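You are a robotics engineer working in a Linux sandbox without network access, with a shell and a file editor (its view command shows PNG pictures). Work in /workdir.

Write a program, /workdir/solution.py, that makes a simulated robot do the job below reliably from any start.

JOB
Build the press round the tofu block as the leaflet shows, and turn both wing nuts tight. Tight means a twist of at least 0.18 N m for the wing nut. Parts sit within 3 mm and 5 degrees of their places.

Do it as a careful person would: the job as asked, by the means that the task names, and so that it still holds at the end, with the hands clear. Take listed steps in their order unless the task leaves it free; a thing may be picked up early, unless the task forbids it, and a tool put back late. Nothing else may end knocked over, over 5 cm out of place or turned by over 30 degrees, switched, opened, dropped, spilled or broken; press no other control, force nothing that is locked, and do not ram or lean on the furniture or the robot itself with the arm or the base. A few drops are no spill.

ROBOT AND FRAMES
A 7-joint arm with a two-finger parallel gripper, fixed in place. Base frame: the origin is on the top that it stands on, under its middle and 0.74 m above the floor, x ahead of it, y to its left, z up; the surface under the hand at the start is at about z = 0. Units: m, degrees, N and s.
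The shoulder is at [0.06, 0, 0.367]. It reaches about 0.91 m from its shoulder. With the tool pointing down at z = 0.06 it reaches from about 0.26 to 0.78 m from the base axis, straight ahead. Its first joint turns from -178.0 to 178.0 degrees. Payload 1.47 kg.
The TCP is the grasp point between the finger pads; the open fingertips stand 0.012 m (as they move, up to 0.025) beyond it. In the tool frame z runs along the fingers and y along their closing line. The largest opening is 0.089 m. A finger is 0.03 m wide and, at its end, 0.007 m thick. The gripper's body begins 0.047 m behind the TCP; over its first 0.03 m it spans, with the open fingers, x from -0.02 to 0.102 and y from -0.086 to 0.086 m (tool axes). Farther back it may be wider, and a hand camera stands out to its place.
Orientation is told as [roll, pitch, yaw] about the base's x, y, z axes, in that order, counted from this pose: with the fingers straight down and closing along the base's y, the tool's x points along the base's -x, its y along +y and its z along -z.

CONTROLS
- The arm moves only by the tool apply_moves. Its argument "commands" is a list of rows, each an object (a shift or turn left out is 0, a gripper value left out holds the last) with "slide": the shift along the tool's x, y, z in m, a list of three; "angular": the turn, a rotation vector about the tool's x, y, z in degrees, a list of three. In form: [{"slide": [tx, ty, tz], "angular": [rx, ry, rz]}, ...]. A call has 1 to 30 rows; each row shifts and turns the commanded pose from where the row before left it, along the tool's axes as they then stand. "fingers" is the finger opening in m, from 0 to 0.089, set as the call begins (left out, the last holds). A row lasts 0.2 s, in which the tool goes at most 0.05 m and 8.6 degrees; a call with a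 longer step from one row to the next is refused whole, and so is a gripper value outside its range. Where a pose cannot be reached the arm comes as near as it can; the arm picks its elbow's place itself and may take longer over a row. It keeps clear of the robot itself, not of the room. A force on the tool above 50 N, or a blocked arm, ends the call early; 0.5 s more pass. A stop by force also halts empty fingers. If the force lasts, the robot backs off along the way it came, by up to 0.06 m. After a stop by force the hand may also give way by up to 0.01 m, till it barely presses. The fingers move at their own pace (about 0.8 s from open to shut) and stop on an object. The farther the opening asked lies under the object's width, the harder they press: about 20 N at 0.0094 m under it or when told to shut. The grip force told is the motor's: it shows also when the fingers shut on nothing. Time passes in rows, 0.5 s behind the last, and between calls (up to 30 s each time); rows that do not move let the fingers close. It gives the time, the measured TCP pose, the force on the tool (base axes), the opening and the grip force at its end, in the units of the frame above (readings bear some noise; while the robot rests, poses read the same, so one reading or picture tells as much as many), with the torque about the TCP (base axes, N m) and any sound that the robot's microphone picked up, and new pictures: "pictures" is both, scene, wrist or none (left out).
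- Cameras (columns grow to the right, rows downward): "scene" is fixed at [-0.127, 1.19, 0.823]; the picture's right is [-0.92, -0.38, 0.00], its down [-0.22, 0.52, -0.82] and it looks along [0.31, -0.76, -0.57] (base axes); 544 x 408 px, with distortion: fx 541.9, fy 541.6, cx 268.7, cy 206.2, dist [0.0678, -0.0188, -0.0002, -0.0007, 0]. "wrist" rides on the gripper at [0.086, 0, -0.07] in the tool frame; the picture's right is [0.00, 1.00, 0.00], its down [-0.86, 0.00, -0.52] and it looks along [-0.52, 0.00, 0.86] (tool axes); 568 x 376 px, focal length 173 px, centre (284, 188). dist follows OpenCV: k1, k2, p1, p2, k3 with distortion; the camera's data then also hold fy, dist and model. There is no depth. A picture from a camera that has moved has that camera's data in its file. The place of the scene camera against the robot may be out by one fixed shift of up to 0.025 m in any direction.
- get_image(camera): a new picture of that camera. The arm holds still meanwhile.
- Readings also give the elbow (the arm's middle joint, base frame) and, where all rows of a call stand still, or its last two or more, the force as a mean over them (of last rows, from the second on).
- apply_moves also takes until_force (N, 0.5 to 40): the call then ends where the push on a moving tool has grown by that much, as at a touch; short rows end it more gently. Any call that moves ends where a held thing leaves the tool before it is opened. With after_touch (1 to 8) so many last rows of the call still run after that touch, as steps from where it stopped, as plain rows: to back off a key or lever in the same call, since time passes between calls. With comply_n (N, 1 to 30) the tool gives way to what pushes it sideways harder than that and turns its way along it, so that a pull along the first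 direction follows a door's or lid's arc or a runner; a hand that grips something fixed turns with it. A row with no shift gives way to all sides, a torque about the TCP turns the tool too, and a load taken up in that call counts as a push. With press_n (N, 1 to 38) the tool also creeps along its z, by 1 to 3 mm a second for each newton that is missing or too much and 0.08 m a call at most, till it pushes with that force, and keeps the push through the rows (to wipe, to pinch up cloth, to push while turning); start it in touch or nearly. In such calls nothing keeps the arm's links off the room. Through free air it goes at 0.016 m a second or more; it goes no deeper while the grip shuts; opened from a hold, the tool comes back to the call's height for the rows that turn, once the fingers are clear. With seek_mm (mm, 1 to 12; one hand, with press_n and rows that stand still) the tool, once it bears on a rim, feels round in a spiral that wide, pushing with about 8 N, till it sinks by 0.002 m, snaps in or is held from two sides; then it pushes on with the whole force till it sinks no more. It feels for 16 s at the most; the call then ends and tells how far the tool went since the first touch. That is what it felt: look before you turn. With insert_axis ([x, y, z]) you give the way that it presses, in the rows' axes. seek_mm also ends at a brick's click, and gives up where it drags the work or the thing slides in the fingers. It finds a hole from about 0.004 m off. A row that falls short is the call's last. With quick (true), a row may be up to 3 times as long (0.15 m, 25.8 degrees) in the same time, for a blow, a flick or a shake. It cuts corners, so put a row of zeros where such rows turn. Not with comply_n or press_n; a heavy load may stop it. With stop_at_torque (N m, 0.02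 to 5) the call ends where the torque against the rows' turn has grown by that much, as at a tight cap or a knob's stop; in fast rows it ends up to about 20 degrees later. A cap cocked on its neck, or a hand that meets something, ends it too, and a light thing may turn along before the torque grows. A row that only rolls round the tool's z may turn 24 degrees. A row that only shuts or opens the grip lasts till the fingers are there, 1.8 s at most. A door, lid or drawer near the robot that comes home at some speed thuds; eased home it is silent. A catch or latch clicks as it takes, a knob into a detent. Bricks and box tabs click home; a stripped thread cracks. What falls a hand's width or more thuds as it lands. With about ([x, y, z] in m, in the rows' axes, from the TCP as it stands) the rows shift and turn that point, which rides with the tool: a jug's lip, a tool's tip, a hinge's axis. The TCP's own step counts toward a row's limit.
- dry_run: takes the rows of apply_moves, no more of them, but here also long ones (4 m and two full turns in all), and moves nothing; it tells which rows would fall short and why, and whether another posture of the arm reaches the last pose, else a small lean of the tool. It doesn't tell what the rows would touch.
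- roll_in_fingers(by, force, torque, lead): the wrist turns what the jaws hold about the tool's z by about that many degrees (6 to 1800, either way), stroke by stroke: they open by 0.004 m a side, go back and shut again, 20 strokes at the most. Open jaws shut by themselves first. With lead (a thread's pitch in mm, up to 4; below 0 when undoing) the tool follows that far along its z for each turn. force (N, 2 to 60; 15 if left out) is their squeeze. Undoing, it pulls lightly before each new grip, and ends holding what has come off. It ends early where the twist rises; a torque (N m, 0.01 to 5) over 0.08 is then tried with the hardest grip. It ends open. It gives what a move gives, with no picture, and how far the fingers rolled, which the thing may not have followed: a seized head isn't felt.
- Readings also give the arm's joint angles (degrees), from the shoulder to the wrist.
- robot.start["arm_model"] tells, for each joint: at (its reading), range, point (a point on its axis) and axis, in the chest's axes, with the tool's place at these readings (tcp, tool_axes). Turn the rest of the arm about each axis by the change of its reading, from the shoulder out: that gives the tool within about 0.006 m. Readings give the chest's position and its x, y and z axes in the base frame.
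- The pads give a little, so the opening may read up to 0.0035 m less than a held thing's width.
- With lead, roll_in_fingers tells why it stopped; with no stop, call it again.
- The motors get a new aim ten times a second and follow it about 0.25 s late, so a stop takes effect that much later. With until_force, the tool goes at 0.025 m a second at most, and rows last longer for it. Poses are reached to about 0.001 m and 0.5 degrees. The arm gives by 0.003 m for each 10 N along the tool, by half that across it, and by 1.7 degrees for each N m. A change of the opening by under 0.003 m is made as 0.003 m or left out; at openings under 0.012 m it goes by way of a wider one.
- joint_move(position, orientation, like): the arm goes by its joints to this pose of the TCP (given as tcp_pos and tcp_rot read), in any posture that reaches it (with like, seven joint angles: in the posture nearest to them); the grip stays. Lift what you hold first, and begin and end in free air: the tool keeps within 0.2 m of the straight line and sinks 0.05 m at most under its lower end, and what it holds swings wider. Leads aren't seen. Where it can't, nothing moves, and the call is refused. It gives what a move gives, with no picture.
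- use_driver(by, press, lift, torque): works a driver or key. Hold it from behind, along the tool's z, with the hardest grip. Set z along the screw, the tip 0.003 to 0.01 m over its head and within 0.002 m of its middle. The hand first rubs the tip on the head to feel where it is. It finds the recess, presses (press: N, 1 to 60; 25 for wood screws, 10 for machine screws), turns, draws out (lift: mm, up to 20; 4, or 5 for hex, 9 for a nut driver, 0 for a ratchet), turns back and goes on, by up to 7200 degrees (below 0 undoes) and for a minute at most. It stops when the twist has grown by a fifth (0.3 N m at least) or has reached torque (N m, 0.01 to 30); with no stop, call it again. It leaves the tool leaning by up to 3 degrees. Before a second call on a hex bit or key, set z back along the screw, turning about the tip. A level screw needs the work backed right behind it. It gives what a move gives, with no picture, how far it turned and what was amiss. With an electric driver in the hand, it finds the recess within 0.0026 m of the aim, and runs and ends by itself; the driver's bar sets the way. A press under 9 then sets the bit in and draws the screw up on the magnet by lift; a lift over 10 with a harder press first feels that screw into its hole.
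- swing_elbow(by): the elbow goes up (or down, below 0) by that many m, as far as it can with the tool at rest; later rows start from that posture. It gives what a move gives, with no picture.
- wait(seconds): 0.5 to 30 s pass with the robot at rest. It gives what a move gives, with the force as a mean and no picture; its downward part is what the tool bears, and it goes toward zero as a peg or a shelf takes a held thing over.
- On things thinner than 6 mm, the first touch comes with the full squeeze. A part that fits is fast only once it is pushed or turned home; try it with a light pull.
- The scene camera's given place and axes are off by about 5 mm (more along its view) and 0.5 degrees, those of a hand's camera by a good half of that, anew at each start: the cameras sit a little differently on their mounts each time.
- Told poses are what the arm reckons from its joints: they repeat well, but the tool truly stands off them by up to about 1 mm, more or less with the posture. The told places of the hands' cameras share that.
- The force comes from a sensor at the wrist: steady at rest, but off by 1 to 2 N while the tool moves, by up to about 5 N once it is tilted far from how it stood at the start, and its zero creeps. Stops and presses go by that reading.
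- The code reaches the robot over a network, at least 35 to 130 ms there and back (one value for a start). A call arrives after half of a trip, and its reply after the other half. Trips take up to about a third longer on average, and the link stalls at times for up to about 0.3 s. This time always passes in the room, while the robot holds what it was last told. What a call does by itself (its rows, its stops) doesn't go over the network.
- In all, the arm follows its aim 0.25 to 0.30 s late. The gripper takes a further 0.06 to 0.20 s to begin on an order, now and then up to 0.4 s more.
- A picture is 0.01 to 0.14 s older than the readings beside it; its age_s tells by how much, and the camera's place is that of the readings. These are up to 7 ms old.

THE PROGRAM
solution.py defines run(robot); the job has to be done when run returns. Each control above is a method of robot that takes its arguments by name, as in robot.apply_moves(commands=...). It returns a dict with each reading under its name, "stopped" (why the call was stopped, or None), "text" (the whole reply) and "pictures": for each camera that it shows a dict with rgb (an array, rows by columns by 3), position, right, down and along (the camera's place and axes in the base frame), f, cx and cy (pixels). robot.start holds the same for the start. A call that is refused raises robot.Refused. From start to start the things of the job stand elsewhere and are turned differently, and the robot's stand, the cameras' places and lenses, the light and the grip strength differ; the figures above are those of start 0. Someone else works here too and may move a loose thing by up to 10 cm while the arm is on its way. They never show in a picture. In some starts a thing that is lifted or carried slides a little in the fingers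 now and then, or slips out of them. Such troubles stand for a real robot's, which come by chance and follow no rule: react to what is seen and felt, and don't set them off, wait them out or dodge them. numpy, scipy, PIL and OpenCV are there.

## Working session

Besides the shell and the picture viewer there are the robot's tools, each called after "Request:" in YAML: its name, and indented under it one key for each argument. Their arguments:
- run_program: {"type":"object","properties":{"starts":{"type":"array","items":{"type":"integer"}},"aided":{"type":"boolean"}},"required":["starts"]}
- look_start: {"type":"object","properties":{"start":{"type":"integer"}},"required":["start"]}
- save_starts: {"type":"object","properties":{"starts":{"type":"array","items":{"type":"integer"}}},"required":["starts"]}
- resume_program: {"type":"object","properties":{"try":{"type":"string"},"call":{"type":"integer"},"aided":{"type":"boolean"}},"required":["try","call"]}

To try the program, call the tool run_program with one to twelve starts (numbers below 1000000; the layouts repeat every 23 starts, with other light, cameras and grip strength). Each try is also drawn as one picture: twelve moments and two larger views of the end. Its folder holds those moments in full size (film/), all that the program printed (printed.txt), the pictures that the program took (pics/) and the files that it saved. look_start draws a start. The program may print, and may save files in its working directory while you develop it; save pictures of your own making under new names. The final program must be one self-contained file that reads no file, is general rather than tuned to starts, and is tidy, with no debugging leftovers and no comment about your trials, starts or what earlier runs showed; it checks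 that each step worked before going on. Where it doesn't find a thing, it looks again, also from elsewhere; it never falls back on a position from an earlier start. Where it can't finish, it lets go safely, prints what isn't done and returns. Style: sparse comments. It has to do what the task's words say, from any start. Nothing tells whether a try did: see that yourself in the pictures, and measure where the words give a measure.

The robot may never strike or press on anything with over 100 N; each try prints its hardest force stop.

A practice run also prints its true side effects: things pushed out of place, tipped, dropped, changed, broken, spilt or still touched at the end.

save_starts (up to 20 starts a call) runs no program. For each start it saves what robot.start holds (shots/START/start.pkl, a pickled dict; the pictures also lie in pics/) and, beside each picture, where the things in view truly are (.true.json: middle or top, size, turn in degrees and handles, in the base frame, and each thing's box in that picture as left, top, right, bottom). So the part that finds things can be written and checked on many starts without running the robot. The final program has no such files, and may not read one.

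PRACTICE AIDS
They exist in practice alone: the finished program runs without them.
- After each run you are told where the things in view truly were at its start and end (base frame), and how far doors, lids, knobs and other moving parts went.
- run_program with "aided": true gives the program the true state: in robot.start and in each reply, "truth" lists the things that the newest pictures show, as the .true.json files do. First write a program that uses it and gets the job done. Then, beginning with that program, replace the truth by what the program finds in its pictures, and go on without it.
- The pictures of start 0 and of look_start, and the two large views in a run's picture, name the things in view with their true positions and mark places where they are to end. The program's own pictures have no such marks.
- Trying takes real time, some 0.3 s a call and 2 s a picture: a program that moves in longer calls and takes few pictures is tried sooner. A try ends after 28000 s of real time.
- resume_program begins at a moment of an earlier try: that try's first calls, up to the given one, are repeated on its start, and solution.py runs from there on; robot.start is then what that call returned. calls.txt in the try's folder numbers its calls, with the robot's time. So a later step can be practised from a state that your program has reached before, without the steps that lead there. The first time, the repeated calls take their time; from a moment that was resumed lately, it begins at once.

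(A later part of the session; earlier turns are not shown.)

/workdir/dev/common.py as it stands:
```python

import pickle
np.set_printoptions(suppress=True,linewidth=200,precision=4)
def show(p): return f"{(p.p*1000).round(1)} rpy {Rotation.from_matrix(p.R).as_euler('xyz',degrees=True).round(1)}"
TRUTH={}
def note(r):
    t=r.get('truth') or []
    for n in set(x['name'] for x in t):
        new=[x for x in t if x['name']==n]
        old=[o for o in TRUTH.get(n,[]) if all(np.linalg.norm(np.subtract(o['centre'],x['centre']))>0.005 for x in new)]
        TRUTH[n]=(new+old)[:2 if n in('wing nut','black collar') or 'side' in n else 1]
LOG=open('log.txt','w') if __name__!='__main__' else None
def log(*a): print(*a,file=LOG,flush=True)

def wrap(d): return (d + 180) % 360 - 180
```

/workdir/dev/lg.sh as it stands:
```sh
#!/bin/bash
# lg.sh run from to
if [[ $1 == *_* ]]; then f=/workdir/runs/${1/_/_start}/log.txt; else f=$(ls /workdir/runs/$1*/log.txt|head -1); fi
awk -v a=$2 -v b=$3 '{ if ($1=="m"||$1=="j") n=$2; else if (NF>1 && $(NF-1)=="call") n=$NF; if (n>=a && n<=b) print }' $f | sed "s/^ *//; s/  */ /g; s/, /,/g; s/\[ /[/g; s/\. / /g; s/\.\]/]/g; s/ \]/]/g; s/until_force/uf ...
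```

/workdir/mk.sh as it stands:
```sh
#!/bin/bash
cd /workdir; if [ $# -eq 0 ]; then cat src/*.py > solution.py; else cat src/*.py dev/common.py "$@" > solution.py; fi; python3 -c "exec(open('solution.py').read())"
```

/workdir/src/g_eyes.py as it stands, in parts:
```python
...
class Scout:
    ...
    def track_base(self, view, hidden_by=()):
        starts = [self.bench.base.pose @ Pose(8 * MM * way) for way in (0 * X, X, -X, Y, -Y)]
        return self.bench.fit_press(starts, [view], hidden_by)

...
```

Request:
run_program:
  starts: [122,127,115,117,125,107]
  aided: true

```text
start 122: the program ran to its end; ended at 574 s after 313 calls; force stops 0; side effects: none; picture: runs/084_start122/film.png
truly, at the start (base frame, m): tofu press base middle [0.338, -0.217, 0.07], turned -90.0 degrees; tofu block middle [0.191, -0.418, 0.028], turned 18.0 degrees; long mould side middle [0.196, 0.067, 0.041], turned -91.0 degrees; short mould side middle [0.346, 0.065, 0.037], turned -91.0 degrees; black collar middle [0.285, -0.397, 0.016], turned -106.0 degrees; long mould side middle [0.271, 0.066, 0.041], turned -91.0 degrees; short mould side middle [0.421, 0.064, 0.037], turned -91.0 degrees; black collar middle [0.271, -0.694, 0.016], turned -63.0 degrees; press lid middle [0.213, -0.549, 0.03], turned -35.0 degrees; press bar middle [0.448, -0.552, 0.018], turned 16.0 degrees; wing nut middle [0.297, -0.466, 0.019], turned 93.0 degrees; wing nut middle [0.32, -0.68, 0.019], turned 17.0 degrees; tofu press leaflet middle [0.588, -0.22, 0.133], turned -90.0 degrees; green board middle [0.311, 0.086, 0.011], turned -91.0 degrees
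truly, at the end (base frame, m): tofu press base middle [0.338, -0.218, 0.07], turned -90.0 degrees; long mould side middle [0.302, -0.217, 0.051], turned 90.0 degrees; short mould side middle [0.338, -0.27, 0.055], turned 0.0 degrees; black collar middle [0.285, -0.397, 0.016], turned -106.0 degrees; long mould side middle [0.374, -0.218, 0.051], turned -90.0 degrees; short mould side middle [0.339, -0.165, 0.055], turned 179.0 degrees; black collar middle [0.271, -0.694, 0.016], turned -63.0 degrees; press lid middle [0.338, -0.217, 0.084], turned 89.0 degrees; press bar middle [0.338, -0.219, 0.112], turned 89.0 degrees; wing nut middle [0.297, -0.463, 0.019], turned 93.0 degrees; wing nut middle [0.317, -0.681, 0.019], turned 17.0 degrees; tofu press leaflet middle [0.588, -0.22, 0.133], turned -90.0 degrees; green board middle [0.311, 0.086, 0.011], turned -91.0 degrees; teal board middle [0.281, -0.543, 0.005], turned -81.0 degrees
Trying again: the short side isn't in the fingers.
Trying again: the lid isn't in the fingers.
shift [-51. -20.] -10 err 0.1 0.1 0.63
shift [44. 23.] 8 err 0.6 0.0 0.63
shift [-69. -27.] 6 err 0.4 0.1 0.63
The press is built and both wing nuts are tight.
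cpu 113 pics 83 clock 573.7

start 127: the program ran to its end; ended at 461 s after 256 calls; force stops 0; side effects: none; picture: runs/084_start127/film.png
truly, at the start (base frame, m): tofu press base middle [0.302, 0.333, 0.07], turned -89.0 degrees; tofu block middle [0.208, 0.104, 0.028], turned -89.0 degrees; long mould side middle [0.198, 0.62, 0.041], turned -90.0 degrees; short mould side middle [0.348, 0.62, 0.037], turned -90.0 degrees; black collar middle [0.273, 0.112, 0.016], turned -173.0 degrees; long mould side middle [0.273, 0.62, 0.041], turned -90.0 degrees; short mould side middle [0.423, 0.62, 0.037], turned -90.0 degrees; black collar middle [0.456, 0.06, 0.016], turned 22.0 degrees; press lid middle [0.235, -0.077, 0.03], turned 34.0 degrees; press bar middle [0.404, 0.031, 0.018], turned -89.0 degrees; wing nut middle [0.461, -0.063, 0.019], turned 126.0 degrees; wing nut middle [0.362, -0.139, 0.009], turned 105.0 degrees; tofu press leaflet middle [0.59, 0.388, 0.133], turned -90.0 degrees; teal board middle [0.304, 0.03, 0.005], turned -89.0 degrees; green board middle [0.313, 0.64, 0.011], turned -90.0 degrees
truly, at the end (base frame, m): tofu press base middle [0.302, 0.333, 0.07], turned -89.0 degrees; long mould side middle [0.266, 0.333, 0.051], turned -89.0 degrees; short mould side middle [0.301, 0.386, 0.055], turned -179.0 degrees; black collar middle [0.273, 0.112, 0.016], turned -173.0 degrees; long mould side middle [0.338, 0.334, 0.051], turned -89.0 degrees; short mould side middle [0.302, 0.281, 0.055], turned 1.0 degrees; black collar middle [0.456, 0.06, 0.016], turned 22.0 degrees; press lid middle [0.302, 0.333, 0.084], turned 91.0 degrees; press bar middle [0.302, 0.333, 0.112], turned 91.0 degrees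; wing nut middle [0.46, -0.06, 0.019], turned 126.0 degrees; wing nut middle [0.362, -0.139, 0.009], turned 104.0 degrees; tofu press leaflet middle [0.59, 0.388, 0.133], turned -90.0 degrees; green board middle [0.313, 0.64, 0.011], turned -90.0 degrees; teal board middle [0.304, 0.03, 0.005], turned -89.0 degrees
shift [-68. -38.] -11 err 0.2 0.0 0.74
shift [ 23. -69.] -12 err 0.2 0.1 0.7
shift [-35.  53.] -4 err 0.2 0.1 0.74
The press is built and both wing nuts are tight.
cpu 90 pics 66 clock 461.2

start 115: the program ran to its end; ended at 639 s after 329 calls; force stops 0; side effects: none; picture: runs/084_start115/film.png
truly, at the start (base frame, m): tofu press base middle [0.254, 0.185, 0.07], turned 84.0 degrees; tofu block middle [0.218, -0.055, 0.028], turned -90.0 degrees; long mould side middle [0.192, 0.482, 0.041], turned -87.0 degrees; short mould side middle [0.342, 0.49, 0.037], turned -87.0 degrees; black collar middle [0.384, -0.044, 0.016], turned 7.0 degrees; long mould side middle [0.267, 0.486, 0.041], turned -87.0 degrees; short mould side middle [0.417, 0.493, 0.037], turned -87.0 degrees; black collar middle [0.277, -0.143, 0.016], turned -113.0 degrees; press lid middle [0.218, -0.2, 0.03], turned -90.0 degrees; press bar middle [0.484, -0.184, 0.015], turned 96.0 degrees; wing nut middle [0.278, -0.285, 0.019], turned -115.0 degrees; wing nut middle [0.303, -0.21, 0.019], turned 61.0 degrees; teal board middle [0.313, -0.13, 0.005], turned -90.0 degrees; tofu press leaflet middle [0.592, 0.196, 0.133], turned -90.0 degrees
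truly, at the end (base frame, m): tofu press base middle [0.253, 0.182, 0.07], turned 86.0 degrees; long mould side middle [0.217, 0.184, 0.051], turned -94.0 degrees; short mould side middle [0.257, 0.234, 0.055], turned 176.0 degrees; black collar middle [0.384, -0.044, 0.016], turned 7.0 degrees; long mould side middle [0.289, 0.18, 0.051], turned -94.0 degrees; short mould side middle [0.249, 0.13, 0.055], turned -4.0 degrees; black collar middle [0.277, -0.143, 0.016], turned -113.0 degrees; press lid middle [0.253, 0.182, 0.084], turned -94.0 degrees; press bar middle [0.254, 0.182, 0.112], turned -94.0 degrees; wing nut middle [0.279, -0.282, 0.019], turned -115.0 degrees; wing nut middle [0.304, -0.207, 0.019], turned 61.0 degrees; tofu press leaflet middle [0.592, 0.196, 0.133], turned -90.0 degrees; teal board middle [0.313, -0.13, 0.005], turned -90.0 degrees; green board middle [0.306, 0.508, 0.011], turned -87.0 degrees
Trying again: the long side isn't in the fingers.
Trying again: the lid isn't in the fingers.
shift [-68. -64.] 5 err 0.1 0.1 0.75
shift [ -3. -81.] -5 err 0.3 0.2 0.72
shift [-83. -37.] 16 err 0.3 0.0 0.7
The press is built and both wing nuts are tight.
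cpu 129 pics 90 clock 638.9

start 117: the program ran to its end; ended at 459 s after 260 calls; force stops 0; side effects: none; picture: runs/084_start117/film.png
truly, at the start (base frame, m): tofu press base middle [0.518, 0.019, 0.07], turned -135.0 degrees; tofu block middle [0.264, -0.031, 0.028], turned 27.0 degrees; long mould side middle [0.613, 0.345, 0.041], turned -138.0 degrees; short mould side middle [0.713, 0.233, 0.037], turned -138.0 degrees; black collar middle [0.384, -0.086, 0.016], turned 144.0 degrees; long mould side middle [0.663, 0.289, 0.041], turned -138.0 degrees; short mould side middle [0.763, 0.178, 0.037], turned -138.0 degrees; black collar middle [0.407, -0.252, 0.011], turned 51.0 degrees; press lid middle [0.123, -0.186, 0.03], turned -102.0 degrees; press bar middle [0.327, -0.222, 0.018], turned -137.0 degrees; wing nut middle [0.256, -0.152, 0.019], turned -72.0 degrees; tofu press leaflet middle [0.663, -0.181, 0.133], turned -134.0 degrees; teal board middle [0.259, -0.148, 0.005], turned -137.0 degrees
truly, at the end (base frame, m): tofu press base middle [0.518, 0.019, 0.07], turned -135.0 degrees; long mould side middle [0.493, 0.044, 0.051], turned -135.0 degrees; short mould side middle [0.555, 0.056, 0.055], turned 135.0 degrees; black collar middle [0.384, -0.086, 0.016], turned 144.0 degrees; long mould side middle [0.544, -0.006, 0.051], turned -135.0 degrees; short mould side middle [0.482, -0.018, 0.055], turned 135.0 degrees; press lid middle [0.519, 0.02, 0.084], turned 45.0 degrees; press bar middle [0.518, 0.018, 0.112], turned 45.0 degrees; wing nut middle [0.255, -0.15, 0.019], turned -72.0 degrees; wing nut middle [0.163, -0.3, 0.009], turned -83.0 degrees; tofu press leaflet middle [0.663, -0.181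, 0.133], turned -134.0 degrees; teal board middle [0.259, -0.148, 0.005], turned -137.0 degrees; green board middle [0.705, 0.273, 0.011], turned -138.0 degrees
shift [-24.  90.] 4 err 0.4 0.1 0.77
shift [86. 45.] 7 err 0.2 0.0 0.76
shift [  5. -73.] 20 err 0.2 0.1 0.72
The press is built and both wing nuts are tight.
cpu 75 pics 66 clock 459.0

start 125: the program ran to its end; ended at 469 s after 258 calls; force stops 0; side effects: none; picture: runs/084_start125/film.png
truly, at the start (base frame, m): tofu press base middle [0.337, 0.166, 0.07], turned -172.0 degrees; tofu block middle [0.236, -0.048, 0.028], turned 123.0 degrees; long mould side middle [0.198, 0.52, 0.041], turned -90.0 degrees; short mould side middle [0.348, 0.52, 0.037], turned -90.0 degrees; black collar middle [0.319, 0.02, 0.016], turned 110.0 degrees; long mould side middle [0.273, 0.52, 0.041], turned -90.0 degrees; short mould side middle [0.423, 0.52, 0.037], turned -90.0 degrees; black collar middle [0.492, -0.077, 0.006], turned -91.0 degrees; press lid middle [0.215, -0.252, 0.03], turned -16.0 degrees; press bar middle [0.384, -0.172, 0.018], turned 78.0 degrees; wing nut middle [0.27, -0.183, 0.019], turned -150.0 degrees; wing nut middle [0.453, -0.198, 0.019], turned 6.0 degrees; green board middle [0.313, 0.54, 0.011], turned -90.0 degrees
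truly, at the end (base frame, m): tofu press base middle [0.335, 0.167, 0.07], turned -172.0 degrees; long mould side middle [0.34, 0.131, 0.051], turned -172.0 degrees; short mould side middle [0.386, 0.174, 0.055], turned -82.0 degrees; black collar middle [0.319, 0.02, 0.016], turned 110.0 degrees; long mould side middle [0.33, 0.203, 0.051], turned -172.0 degrees; short mould side middle [0.283, 0.159, 0.055], turned 98.0 degrees; black collar middle [0.492, -0.077, 0.006], turned -91.0 degrees; press lid middle [0.335, 0.167, 0.084], turned 8.0 degrees; press bar middle [0.335, 0.167, 0.112], turned -171.0 degrees; wing nut middle [0.268, -0.185, 0.019], turned -150.0 degrees; wing nut middle [0.45, -0.198, 0.019], turned 6.0 degrees; tofu press leaflet middle [0.596, 0.216, 0.133], turned -92.0 degrees; teal board middle [0.299, -0.125, 0.005], turned -94.0 degrees; green board middle [0.313, 0.54, 0.011], turned -90.0 degrees
shift [ 29. -48.] -11 err 0.3 0.2 0.63
shift [-47.  16.] -16 err 0.3 0.2 0.59
shift [-16. -75.] -2 err 0.3 0.3 0.63
The press is built and both wing nuts are tight.
cpu 86 pics 66 clock 468.9

start 107: the program ran to its end; ended at 511 s after 289 calls; force stops 0; side effects: none; picture: runs/084_start107/film.png
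truly, at the start (base frame, m): tofu press base middle [0.34, -0.319, 0.07], turned 179.0 degrees; tofu block middle [0.113, -0.218, 0.028], turned 179.0 degrees; long mould side middle [0.67, -0.198, 0.041], turned -180.0 degrees; short mould side middle [0.67, -0.348, 0.037], turned -180.0 degrees; black collar middle [0.152, -0.389, 0.016], turned -175.0 degrees; long mould side middle [0.67, -0.273, 0.041], turned -180.0 degrees; short mould side middle [0.67, -0.423, 0.037], turned -180.0 degrees; black collar middle [-0.062, -0.456, 0.016], turned -151.0 degrees; press lid middle [-0.091, -0.237, 0.03], turned -163.0 degrees; press bar middle [0.042, -0.487, 0.017], turned 69.0 degrees; wing nut middle [0.073, -0.316, 0.019], turned -93.0 degrees; wing nut middle [-0.039, -0.386, 0.019], turned -115.0 degrees; green board middle [0.69, -0.313, 0.011], turned -180.0 degrees
truly, at the end (base frame, m): tofu press base middle [0.34, -0.319, 0.07], turned 179.0 degrees; long mould side middle [0.34, -0.284, 0.051], turned 179.0 degrees; short mould side middle [0.391, -0.321, 0.055], turned 89.0 degrees; long mould side middle [0.339, -0.356, 0.051], turned 179.0 degrees; short mould side middle [0.288, -0.319, 0.055], turned -91.0 degrees; black collar middle [-0.062, -0.456, 0.016], turned -151.0 degrees; press lid middle [0.339, -0.32, 0.084], turned -1.0 degrees; press bar middle [0.339, -0.319, 0.112], turned 179.0 degrees; wing nut middle [0.073, -0.313, 0.019], turned -93.0 degrees; wing nut middle [-0.038, -0.384, 0.019], turned -115.0 degrees; tofu press leaflet middle [0.381, -0.595, 0.133], turned -179.0 degrees; teal board middle [0.037, -0.312, 0.005], turned 179.0 degrees; green board middle [0.69, -0.313, 0.011], turned -180.0 degrees
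Trying again: the fingers didn't get down to the tofu.
Trying again: the fingers didn't get down to the tofu.
shift [23. 93.] -4 err 0.6 0.0 0.78
shift [ 46. -25.] -17 err 0.7 0.0 0.7
shift [-21. -51.] -12 err 0.3 0.1 0.75
The press is built and both wing nuts are tight.
cpu 99 pics 77 clock 511.3
```

```bash
cd /workdir; ./mk.sh; for s in 122 127 115 117 125 107; do echo == $s; awk '/> mount_part bar/{f=1} f' runs/084_start$s/log.txt | grep "fit_press\|= search_base\|= track_base\|!\|refused\|= confirm\|seek" | sed 's/^ *//; s/  */ /g; s/\[[^]]*\] rpy \[[^]]*\]//; s/yaw.*//; s/TRUE d//; s/= search_base None/S/; s/= track_base [0-9.]*/T/; s/fit_press//' | cut -c1-70 | tr '\n' ' '; echo; done
```

```text
== 122
 1 0.52 T   [ 0.3 1.5 -70. ]   2 0.65 S   [ 0.7 1.3 -70. ]   2 0.63 S   [ 0.8 1.2 -70. ]   2 0.63 S   [ 0.6 0.7 -69.9]   2 0.63 S   [ 0.6 0.9 -70. ]   1 0.57 T   [ 0.1 1.1 -70. ]   1 0.54 T   [ 0.2 1.2 -70. ]  = confirm 0.8384   [ 0.1 2.6 -0.8]  
== 127
 1 0.71 T   [ -0.3 0.6 -70.1]   2 0.72 S   [ -0.5 -0.2 -70. ]   2 0.74 S   [ -0.3 -0.2 -70. ]   2 0.7 S   [ -0.7 -0.2 -70. ]   2 0.74 S   [ -0.7 -0. -70. ]   1 0.71 T   [ -0.2 0.8 -70.1]   1 0.71 T   [ -0.3 -0.7 -70.1]  = confirm 0.8543   [ 0.2 -0.4 -0.5]  
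== 115
 1 0.7 T   [ 0.6 0.3 -70. ]   2 0.71 S   [ 1. 0.1 -70. ]   2 0.75 S   [ 1. 0.1 -70. ]   2 0.72 S   [ 0.7 0.2 -70.1]   2 0.7 S   [ 1.1 0.3 -70. ]   1 0.71 T   [ 0.4 0.4 -70. ]   1 0.7 T   [ 0.6 0.2 -70. ]  = confirm 0.8464   [-0.1 0.2 -0.3]  
== 117
 1 0.79 T   [ 0.9 0.2 -70. ]   2 0.74 S   [ 0.7 0.3 -70.1]   2 0.77 S   [ 0.6 -0.1 -70. ]   2 0.76 S   [ 0.7 0.2 -70. ]   2 0.72 S   [ 0.6 0.3 -69.9]   1 0.8 T   [ 0.7 0.2 -70. ]   1 0.75 T   [ 0.8 0.4 -70. ]  = confirm 0.8171   [ 0.9 1.3 -0.8]  
== 125
 1 0.64 T   [ -0.1 -0.2 -70.1]   2 0.61 S   [ -0.2 -0.3 -70.1]   2 0.63 S   [ -0.4 -0.1 -70. ]   2 0.59 S   [ 0.1 -0.3 -70. ]   2 0.63 S   [ 0. -0.5 -70. ]   1 0.72 T   [ -0.4 -0.2 -70.1]   1 0.64 T   [ -0.2 -0.3 -70.1]  = confirm 0.7408   [-0.4 -0.1 -1.6]  
== 107
 1 0.75 T   [ -1.3 -0.2 -70. ]   2 0.72 S   [ -1.2 -0.4 -70.1]   2 0.78 S   [ -0.7 -0.7 -70. ]   2 0.7 S   [ -1.9 -0.1 -70.1]   2 0.75 S   [ -1.2 -0.1 -70. ]   1 0.76 T   [ -1.3 -0. -70. ]   1 0.72 T   [ -1.1 -0.3 -70. ]  = confirm 0.8417   [-0.6 -0.5 -0.3]  
```

```bash
cd /workdir; cp -r src tmp/src_084; dev/lg.sh 084_107 39 100 210 | grep -v "look_at\|= lead\|find tofu\|look_round"; grep -c "didnt get down" runs/0[45]*/log.txt | grep -v ":0"
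```

```text
> mount_part tofu call 39
> attempt tofu [113.8 -217.6 27.7] rpy [-0 0 -0.6] call 39
> approach tofu [113.8 -217.6 27.7] rpy [-0 0 -0.6]  call 39
> travel [113.8 -216.3 201.4] rpy [180 20 -90.6] [113.8 -216.3 61.8] rpy [180 20 -90.6] [113.8 -216.3 32.8] rpy [180 20 -90.6] call 39
j 40 [114 -216 202] [-87 -21 7 158 7 62 6] [-0 0 0 -0 0 0 -0] w 88.8 g 0.1 
m 41 4 [27.2 0 74.8] {fingers: 0.089} [114 -216.1 121.5] [0.0,-20.0,89.5] w 88.8 g 0.1 F [0.3,0.0,0.0] T [0.0,0.04,0.02] 
= recognise 0.8869 tofu [113.6 -217.4 27.6] rpy [-0 -0 -0.7] TRUE d [0.6 0.6 -0.4] yaw 179.0 tilt 0 v15
m 43 10 [16.3 0.2 45.3] {uf: 6} [113.7 -216 73.4] [0.0,-19.9,89.5] w 88.8 g 0.0 F [0.3,-0.2,-0.2] T [0.05,0.04,0.02] 
= recognise 0.7392 tofu [113.6 -217.3 27.7] rpy [-0 0 -0.7] TRUE d [0.6 0.7 -0.3] yaw 179.0 tilt 0 v16
> reach_for tofu [113.6 -217.3 27.7] rpy [-0 0 -0.7]  call 44
m 45 2 [2 0 5.7] {fingers: 0.089} [113.8 -216.1 67.7] [0.0,-19.9,89.1] w 88.8 g 0.1 F [0.4,-0.1,-0.1] T [0.03,0.05,0.02] 
m 46 18 [11.9 0 32.7] {uf: 4} [114 -216.5 49.5] [0.0,-19.9,89.0] w 88.8 g 0.0 F [0.3,-0.1,-0.3] T [0.04,0.05,0.02] stopped in row 11 F
! reach_for Failed("the fingers didnt get down to the tofu")
! attempt Failed("the fingers didnt get down to the tofu")
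> recover tofu [113.6 -217.3 27.7] rpy [-0 0 -0.7] call 46
m 47 9 [-52 0 -142.8] {} [113.7 -215.4 201.7] [0.0,-19.8,89.0] w 88.8 g 0.1 F [0.5,0.4,-0.3] T [-0.02,0.07,0.02] 
m 48 1 [0 0 0] {fingers: 0.089} [113.7 -215.6 201.8] [0.0,-19.9,89.0] w 88.8 g 0.0 F [0.2,0.2,-0.1] T [-0.02,0.03,0.01] 
> travel [158.4 -193.4 250] rpy [180 0 -156.2] call 48
j 49 [167 -210 250] [-12 -14 -44 141 167 -50 -70] [-0 0 -0 -0 0 -0 -0] w 88.8 g 0.0 
m 50 1 [1 18.2 0] {} [158.7 -194 250.3] [0.0,0.0,23.8] w 88.8 g 0.0 F [0.2,-0.3,0.1] T [0.05,0.03,0.0] 
> travel [62.8 -217 250] rpy [180 0 3.8] call 51
j 52 [62 -219 249] [-35 -20 -43 145 163 -51 110] [-1 0 0 -0 1 0 -1] w 88.8 g 0.1 
m 53 1 [0.1 -1.7 0] {} [63 -217.2 249.6] [0.0,0.2,-176.3] w 88.8 g 0.1 F [0.3,-0.3,-0.1] T [0.06,0.05,0.0] 
> attempt tofu [113.8 -218.1 27.7] rpy [-0 -0 179.5] call 54
> approach tofu [113.8 -218.1 27.7] rpy [-0 -0 179.5]  call 54
> travel [113.8 -218.6 198.3] rpy [180 -5 -90.5] [113.8 -218.6 58.7] rpy [180 -5 -90.5] [113.8 -218.6 30.6] rpy [180 -5 -90.5] call 54
j 55 [114 -219 198] [-22 -15 -43 151 159 -37 -138] [4 -1 -3 0 -2 -0 3] w 88.8 g 0.1 
m 56 4 [-6.9 0 79.3] {fingers: 0.089} [114.3 -218.9 118.9] [-0.1,5.0,89.4] w 88.8 g 0.2 F [0.4,-0.2,0.1] T [0.02,0.08,-0.01] 
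= recognise 0.8076 tofu [113.6 -217.8 27.6] rpy [0 0 179.3] TRUE d [-0.4 0.2 -0.4] yaw 179.0 tilt 0 v19
m 58 10 [-4.6 0.2 47.9] {uf: 6} [114 -218.5 70.7] [-0.1,5.0,89.4] w 88.8 g 0.1 F [0.2,0.1,-0.1] T [-0.01,0.05,0.0] 
= recognise 0.79 tofu [113.6 -217.6 27.5] rpy [0 0 179.2] TRUE d [-0.4 0.4 -0.5] yaw 179.0 tilt 0 v20
> reach_for tofu [113.6 -217.6 27.5] rpy [0 0 179.2]  call 59
m 60 2 [-0.7 0 6] {fingers: 0.089} [114.1 -218.3 64.9] [-0.1,5.0,89.5] w 88.8 g 0.1 F [0.1,0.2,0.0] T [-0.02,0.01,0.01] 
m 61 18 [-3 0 34] {uf: 4} [115.3 -218.8 58.2] [-0.3,4.9,89.0] w 88.8 g 0.1 F [0.2,-0.2,-0.1] T [0.03,0.03,0.0] 
! reach_for Failed("the fingers didnt get down to the tofu")
! attempt Failed("the fingers didnt get down to the tofu")
> recover tofu [113.6 -217.6 27.5] rpy [0 0 179.2] call 61
m 62 8 [12 -0.7 -139.8] {} [115.8 -219.5 198.4] [-0.1,4.7,89.0] w 88.8 g 0.1 F [0.3,0.0,-0.1] T [0.01,0.04,-0.01] 
m 63 1 [0 0 0] {fingers: 0.089} [115.8 -219.2 198.2] [-0.1,4.7,89.0] w 88.8 g 0.0 F [0.3,-0.1,-0.1] T [0.01,0.05,-0.01] 
> travel [158.4 -193.4 250] rpy [-180 0 -156.2] call 63
j 64 [167 -210 250] [-12 -14 -44 141 167 -50 -70] [1 -0 -1 -0 -0 -0 1] w 88.8 g 0.0 
m 65 1 [1 18.2 0] {} [158.1 -193.9 250.3] [0.0,0.0,23.8] w 88.8 g 0.0 F [0.3,0.0,-0.1] T [0.01,0.05,0.0] 
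> travel [62.7 -217 250] rpy [180 0 3.8] call 66
j 67 [63 -219 250] [-35 -20 -43 145 163 -51 110] [-1 0 0 -0 1 0 -1] w 88.8 g 0.1 
m 68 1 [0.1 -1.7 0] {} [62.6 -217.3 249.6] [-0.1,0.2,-176.3] w 88.8 g 0.0 F [0.3,-0.1,0.0] T [0.02,0.05,0.0] 
> attempt tofu [113.5 -218 27.7] rpy [-0 0 -0.6] call 69
> approach tofu [113.5 -218 27.7] rpy [-0 0 -0.6]  call 69
> travel [113.5 -217.6 198.3] rpy [180 5 -90.6] [113.5 -217.6 58.7] rpy [180 5 -90.6] [113.5 -217.6 30.6] rpy [180 5 -90.6] call 69
j 70 [113 -218 198] [20 -35 -78 147 139 -54 -116] [1 -2 0 0 -2 -2 2] w 88.8 g 0.0 
m 71 4 [6.9 0 79.3] {fingers: 0.089} [113.7 -217.3 118.9] [0.1,-5.2,89.5] w 88.8 g 0.1 F [0.1,0.1,0.1] T [-0.01,0.03,0.01] 
= recognise 0.8924 tofu [113.5 -218.1 27.6] rpy [-0 -0 -0.8] TRUE d [-0.5 -0.1 -0.4] yaw 179.0 tilt 0 v23
m 73 10 [4.4 0 47.9] {uf: 6} [113.5 -217.2 70.8] [0.1,-5.1,89.5] w 88.8 g 0.1 F [0.0,0.1,-0.2] T [0.0,0.02,0.0] 
= recognise 0.8169 tofu [113.6 -217.9 27.6] rpy [-0 -0 -0.8] TRUE d [-0.4 0.1 -0.4] yaw 179.0 tilt 0 v24
> reach_for tofu [113.6 -217.9 27.6] rpy [-0 -0 -0.8]  call 74
m 75 2 [0.2 -0.1 6] {fingers: 0.089} [114 -217.8 64.9] [0.1,-5.0,89.2] w 88.8 g 0.1 F [-0.2,0.2,0.0] T [-0.03,-0.01,-0.01] 
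m 76 18 [3 0 34] {uf: 4} [114.1 -217.3 30.7] [0.0,-5.1,89.1] w 88.8 g 0.0 F [0.0,0.0,-0.1] T [0.01,0.01,0.0] 
> take tofu [113.6 -217.9 27.6] rpy [-0 -0 -0.8]  call 76
> squeeze_gently  call 76
m 77 6 [0 0 0] {fingers: 0.0885} [113.9 -217.4 30.9] [0.0,-5.1,89.1] w 88.8 g 0.1 F [0.0,0.2,0.0] T [-0.02,0.01,0.0] 
m 78 6 [-0.4 0 -4.6] {fingers: 0.0766} [113.9 -217.6 34.9] [0.1,-5.1,89.1] w 78.3 g 4.2 F [-0.4,0.2,0.1] T [-0.04,0.02,0.02] 
m 79 1 [-0.3 0 -4] {} [113.7 -217.4 38.4] [0.1,-5.0,89.1] w 77.9 g 3.4 F [-0.1,0.1,-2.0] T [0.0,-0.01,0.0] 
m 80 3 [0 0 0] {} [113.8 -217.4 38.3] [0.0,-5.1,89.1] w 77.9 g 3.0 F [-0.1,0.1,-2.1] T [0.0,-0.01,0.0] 
m 81 5 [-1.4 0 -15.9] {uf: 15} [113.7 -217.8 55.1] [0.1,-5.1,89.1] w 77.9 g 3.5 F [-0.1,-0.1,-2.1] T [0.03,-0.01,-0.01] 
= inspect_grip 0.5503 vs grasp [-0.2 -0 -7.9] rpy [-0.1 0 0.1] TRUE d [-0.5 -0.3 -3.6] yaw 179.0 tilt 0 v25
> line_up [0 0 46] rpy [0 0 0] 0.58 call 82
> travel [339.7 -318.7 128.5] rpy [180 5.1 -91.4] [339.7 -318.7 56.7] rpy [180 5.1 -91.4] call 82
m 83 5 [-6.4 0 -73.2] {} [113.6 -217.3 128.8] [0.1,-5.0,89.1] w 77.9 g 2.9 F [0.0,0.0,-2.0] T [0.02,0.01,0.0] 
refused joint_move it found no way there; nothing moved [-15 18 -34 134 23 37 24]
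refused joint_move it found no way there; nothing moved [11 -8 -66 142 76 -3 -42]
j 84 [175 -394 204] [23 -21 -82 146 103 -22 -75] [1 -1 -1 -0 -1 -1 0] w 78.3 g 3.4 
refused joint_move it found no way there; nothing moved [11 -8 -66 142 76 -3 -42]
j 85 [225 -438 251] [17 -15 -74 144 89 -13 -58] [-3 3 3 -0 2 3 -1] w 78.3 g 3.8 
j 86 [281 -449 276] [11 -8 -66 142 76 -3 -42] [-1 1 1 -0 1 0 -0] w 78.3 g 3.8 
refused joint_move it found no way there; nothing moved [-15 18 -34 134 23 37 24]
j 87 [362 -403 233] [-3 5 -50 138 50 17 -9] [-2 -0 2 -0 -1 0 0] w 78.3 g 3.5 
j 88 [339 -319 128] [-15 18 -34 134 23 37 24] [-0 -0 0 0 -1 -0 0] w 77.9 g 3.8 
= inspect_grip 0.5617 vs grasp [-0.2 -0 -7.9] rpy [-0.1 0 0.1] TRUE d [-0.8 0.5 -4.3] yaw 179.0 tilt 0 v26
fit_press 1 0.74
= track_base 0.7442 [339.8 -318.9 0.1] rpy [0 0 -1.3] TRUE d [-0.2 0.1 -69.9] yaw 179.0 tilt 0
m 90 1 [0.6 -0.3 10] {} [339.9 -318.2 118.2] [0.0,-4.8,88.8] w 78.3 g 3.5 F [-0.2,0.1,-1.8] T [0.01,-0.01,0.0] 
m 91 10 [4.2 0 46.4] {uf: 5} [340.1 -319 72.1] [-0.1,-4.8,88.7] w 78.3 g 3.4 F [0.2,0.1,-2.0] T [0.0,0.02,0.01] 
= inspect_grip 0.5661 vs grasp [-0.2 -0 -7.9] rpy [-0.1 0 0.1] TRUE d [-0.1 -0.5 -3.6] yaw 179.0 tilt 0 v27
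fit_press 1 0.64
= track_base 0.6391 [339.4 -319.1 0.2] rpy [0 0 -1.3] TRUE d [-0.6 -0.1 -69.8] yaw 179.0 tilt 0
> insert [0 0 46] rpy [0 0 0] call 92
m 93 1 [0.1 0.4 -0.3] {} [339.9 -318.8 72.1] [0.0,-4.8,88.7] w 77.9 g 3.2 F [-0.1,0.0,-1.8] T [0.01,-0.01,0.0] 
m 94 13 [0.9 0 10.1] {uf: 3.5} [340.1 -318.5 62.7] [0.0,-4.8,88.8] w 77.9 g 3.4 F [0.0,0.0,-1.8] T [0.01,0.0,0.0] 
m 95 2 [0.2 0 2.7] {uf: 3.5} [340.2 -318.2 59.3] [-0.1,-4.8,88.7] w 77.9 g 3.1 F [0.0,-0.2,-1.8] T [0.04,0.01,0.01] 
m 96 13 [0.9 0 10.3] {uf: 3.5} [340 -318.4 53.1] [0.0,-4.8,88.7] w 77.9 g 3.2 F [0.1,0.0,-1.9] T [0.02,0.02,0.01] stopped in row 11 F
m 97 1 [0 0 0] {fingers: 0.089} [340.1 -318.5 53.2] [0.0,-4.8,88.7] w 88.8 g 0.0 F [0.0,-0.1,-0.1] T [0.02,0.01,0.0] 
m 98 4 [-3.1 0 -34.9] {} [339.8 -318.6 87.6] [0.2,-5.1,88.7] w 88.8 g 0.1 F [-0.1,0.3,-0.4] T [-0.03,0.0,0.0] 
= confirm 0.6941 [0.7 -0.1 45.9] rpy [-0 -0 -0.5] TRUE d [0 -0.1 0.1] yaw 179.0 tilt 0 v28
> mount_part long side call 99
> find long side call 99
> attempt long side [670.1 -272.9 40.9] rpy [0 -0 180] call 99
> approach long side [670.1 -272.9 40.9] rpy [0 -0 180]  call 99
> travel [662.5 -269.4 197] rpy [180 0 -0] [670.1 -272.9 96.9] rpy [180 0 -0] [670.1 -272.9 82.8] rpy [180 0 -0] call 99
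m 100 7 [-9.8 0 -109.7] {} [339.7 -318.7 198.5] [0.2,-5.0,88.6] w 88.8 g 0.1 F [-0.1,0.1,-0.1] T [-0.01,-0.01,0.0] 
```

```bash
cd /workdir; ./mk.sh; cp solution.py tmp/solution_final_085.py; md5sum solution.py; awk 'length>120' solution.py | wc -l; grep -n "open(\|truth\|pickle\|imwrite" solution.py
```

```text
e5f66bc006135b7608348ddc88faea00  solution.py
0
```

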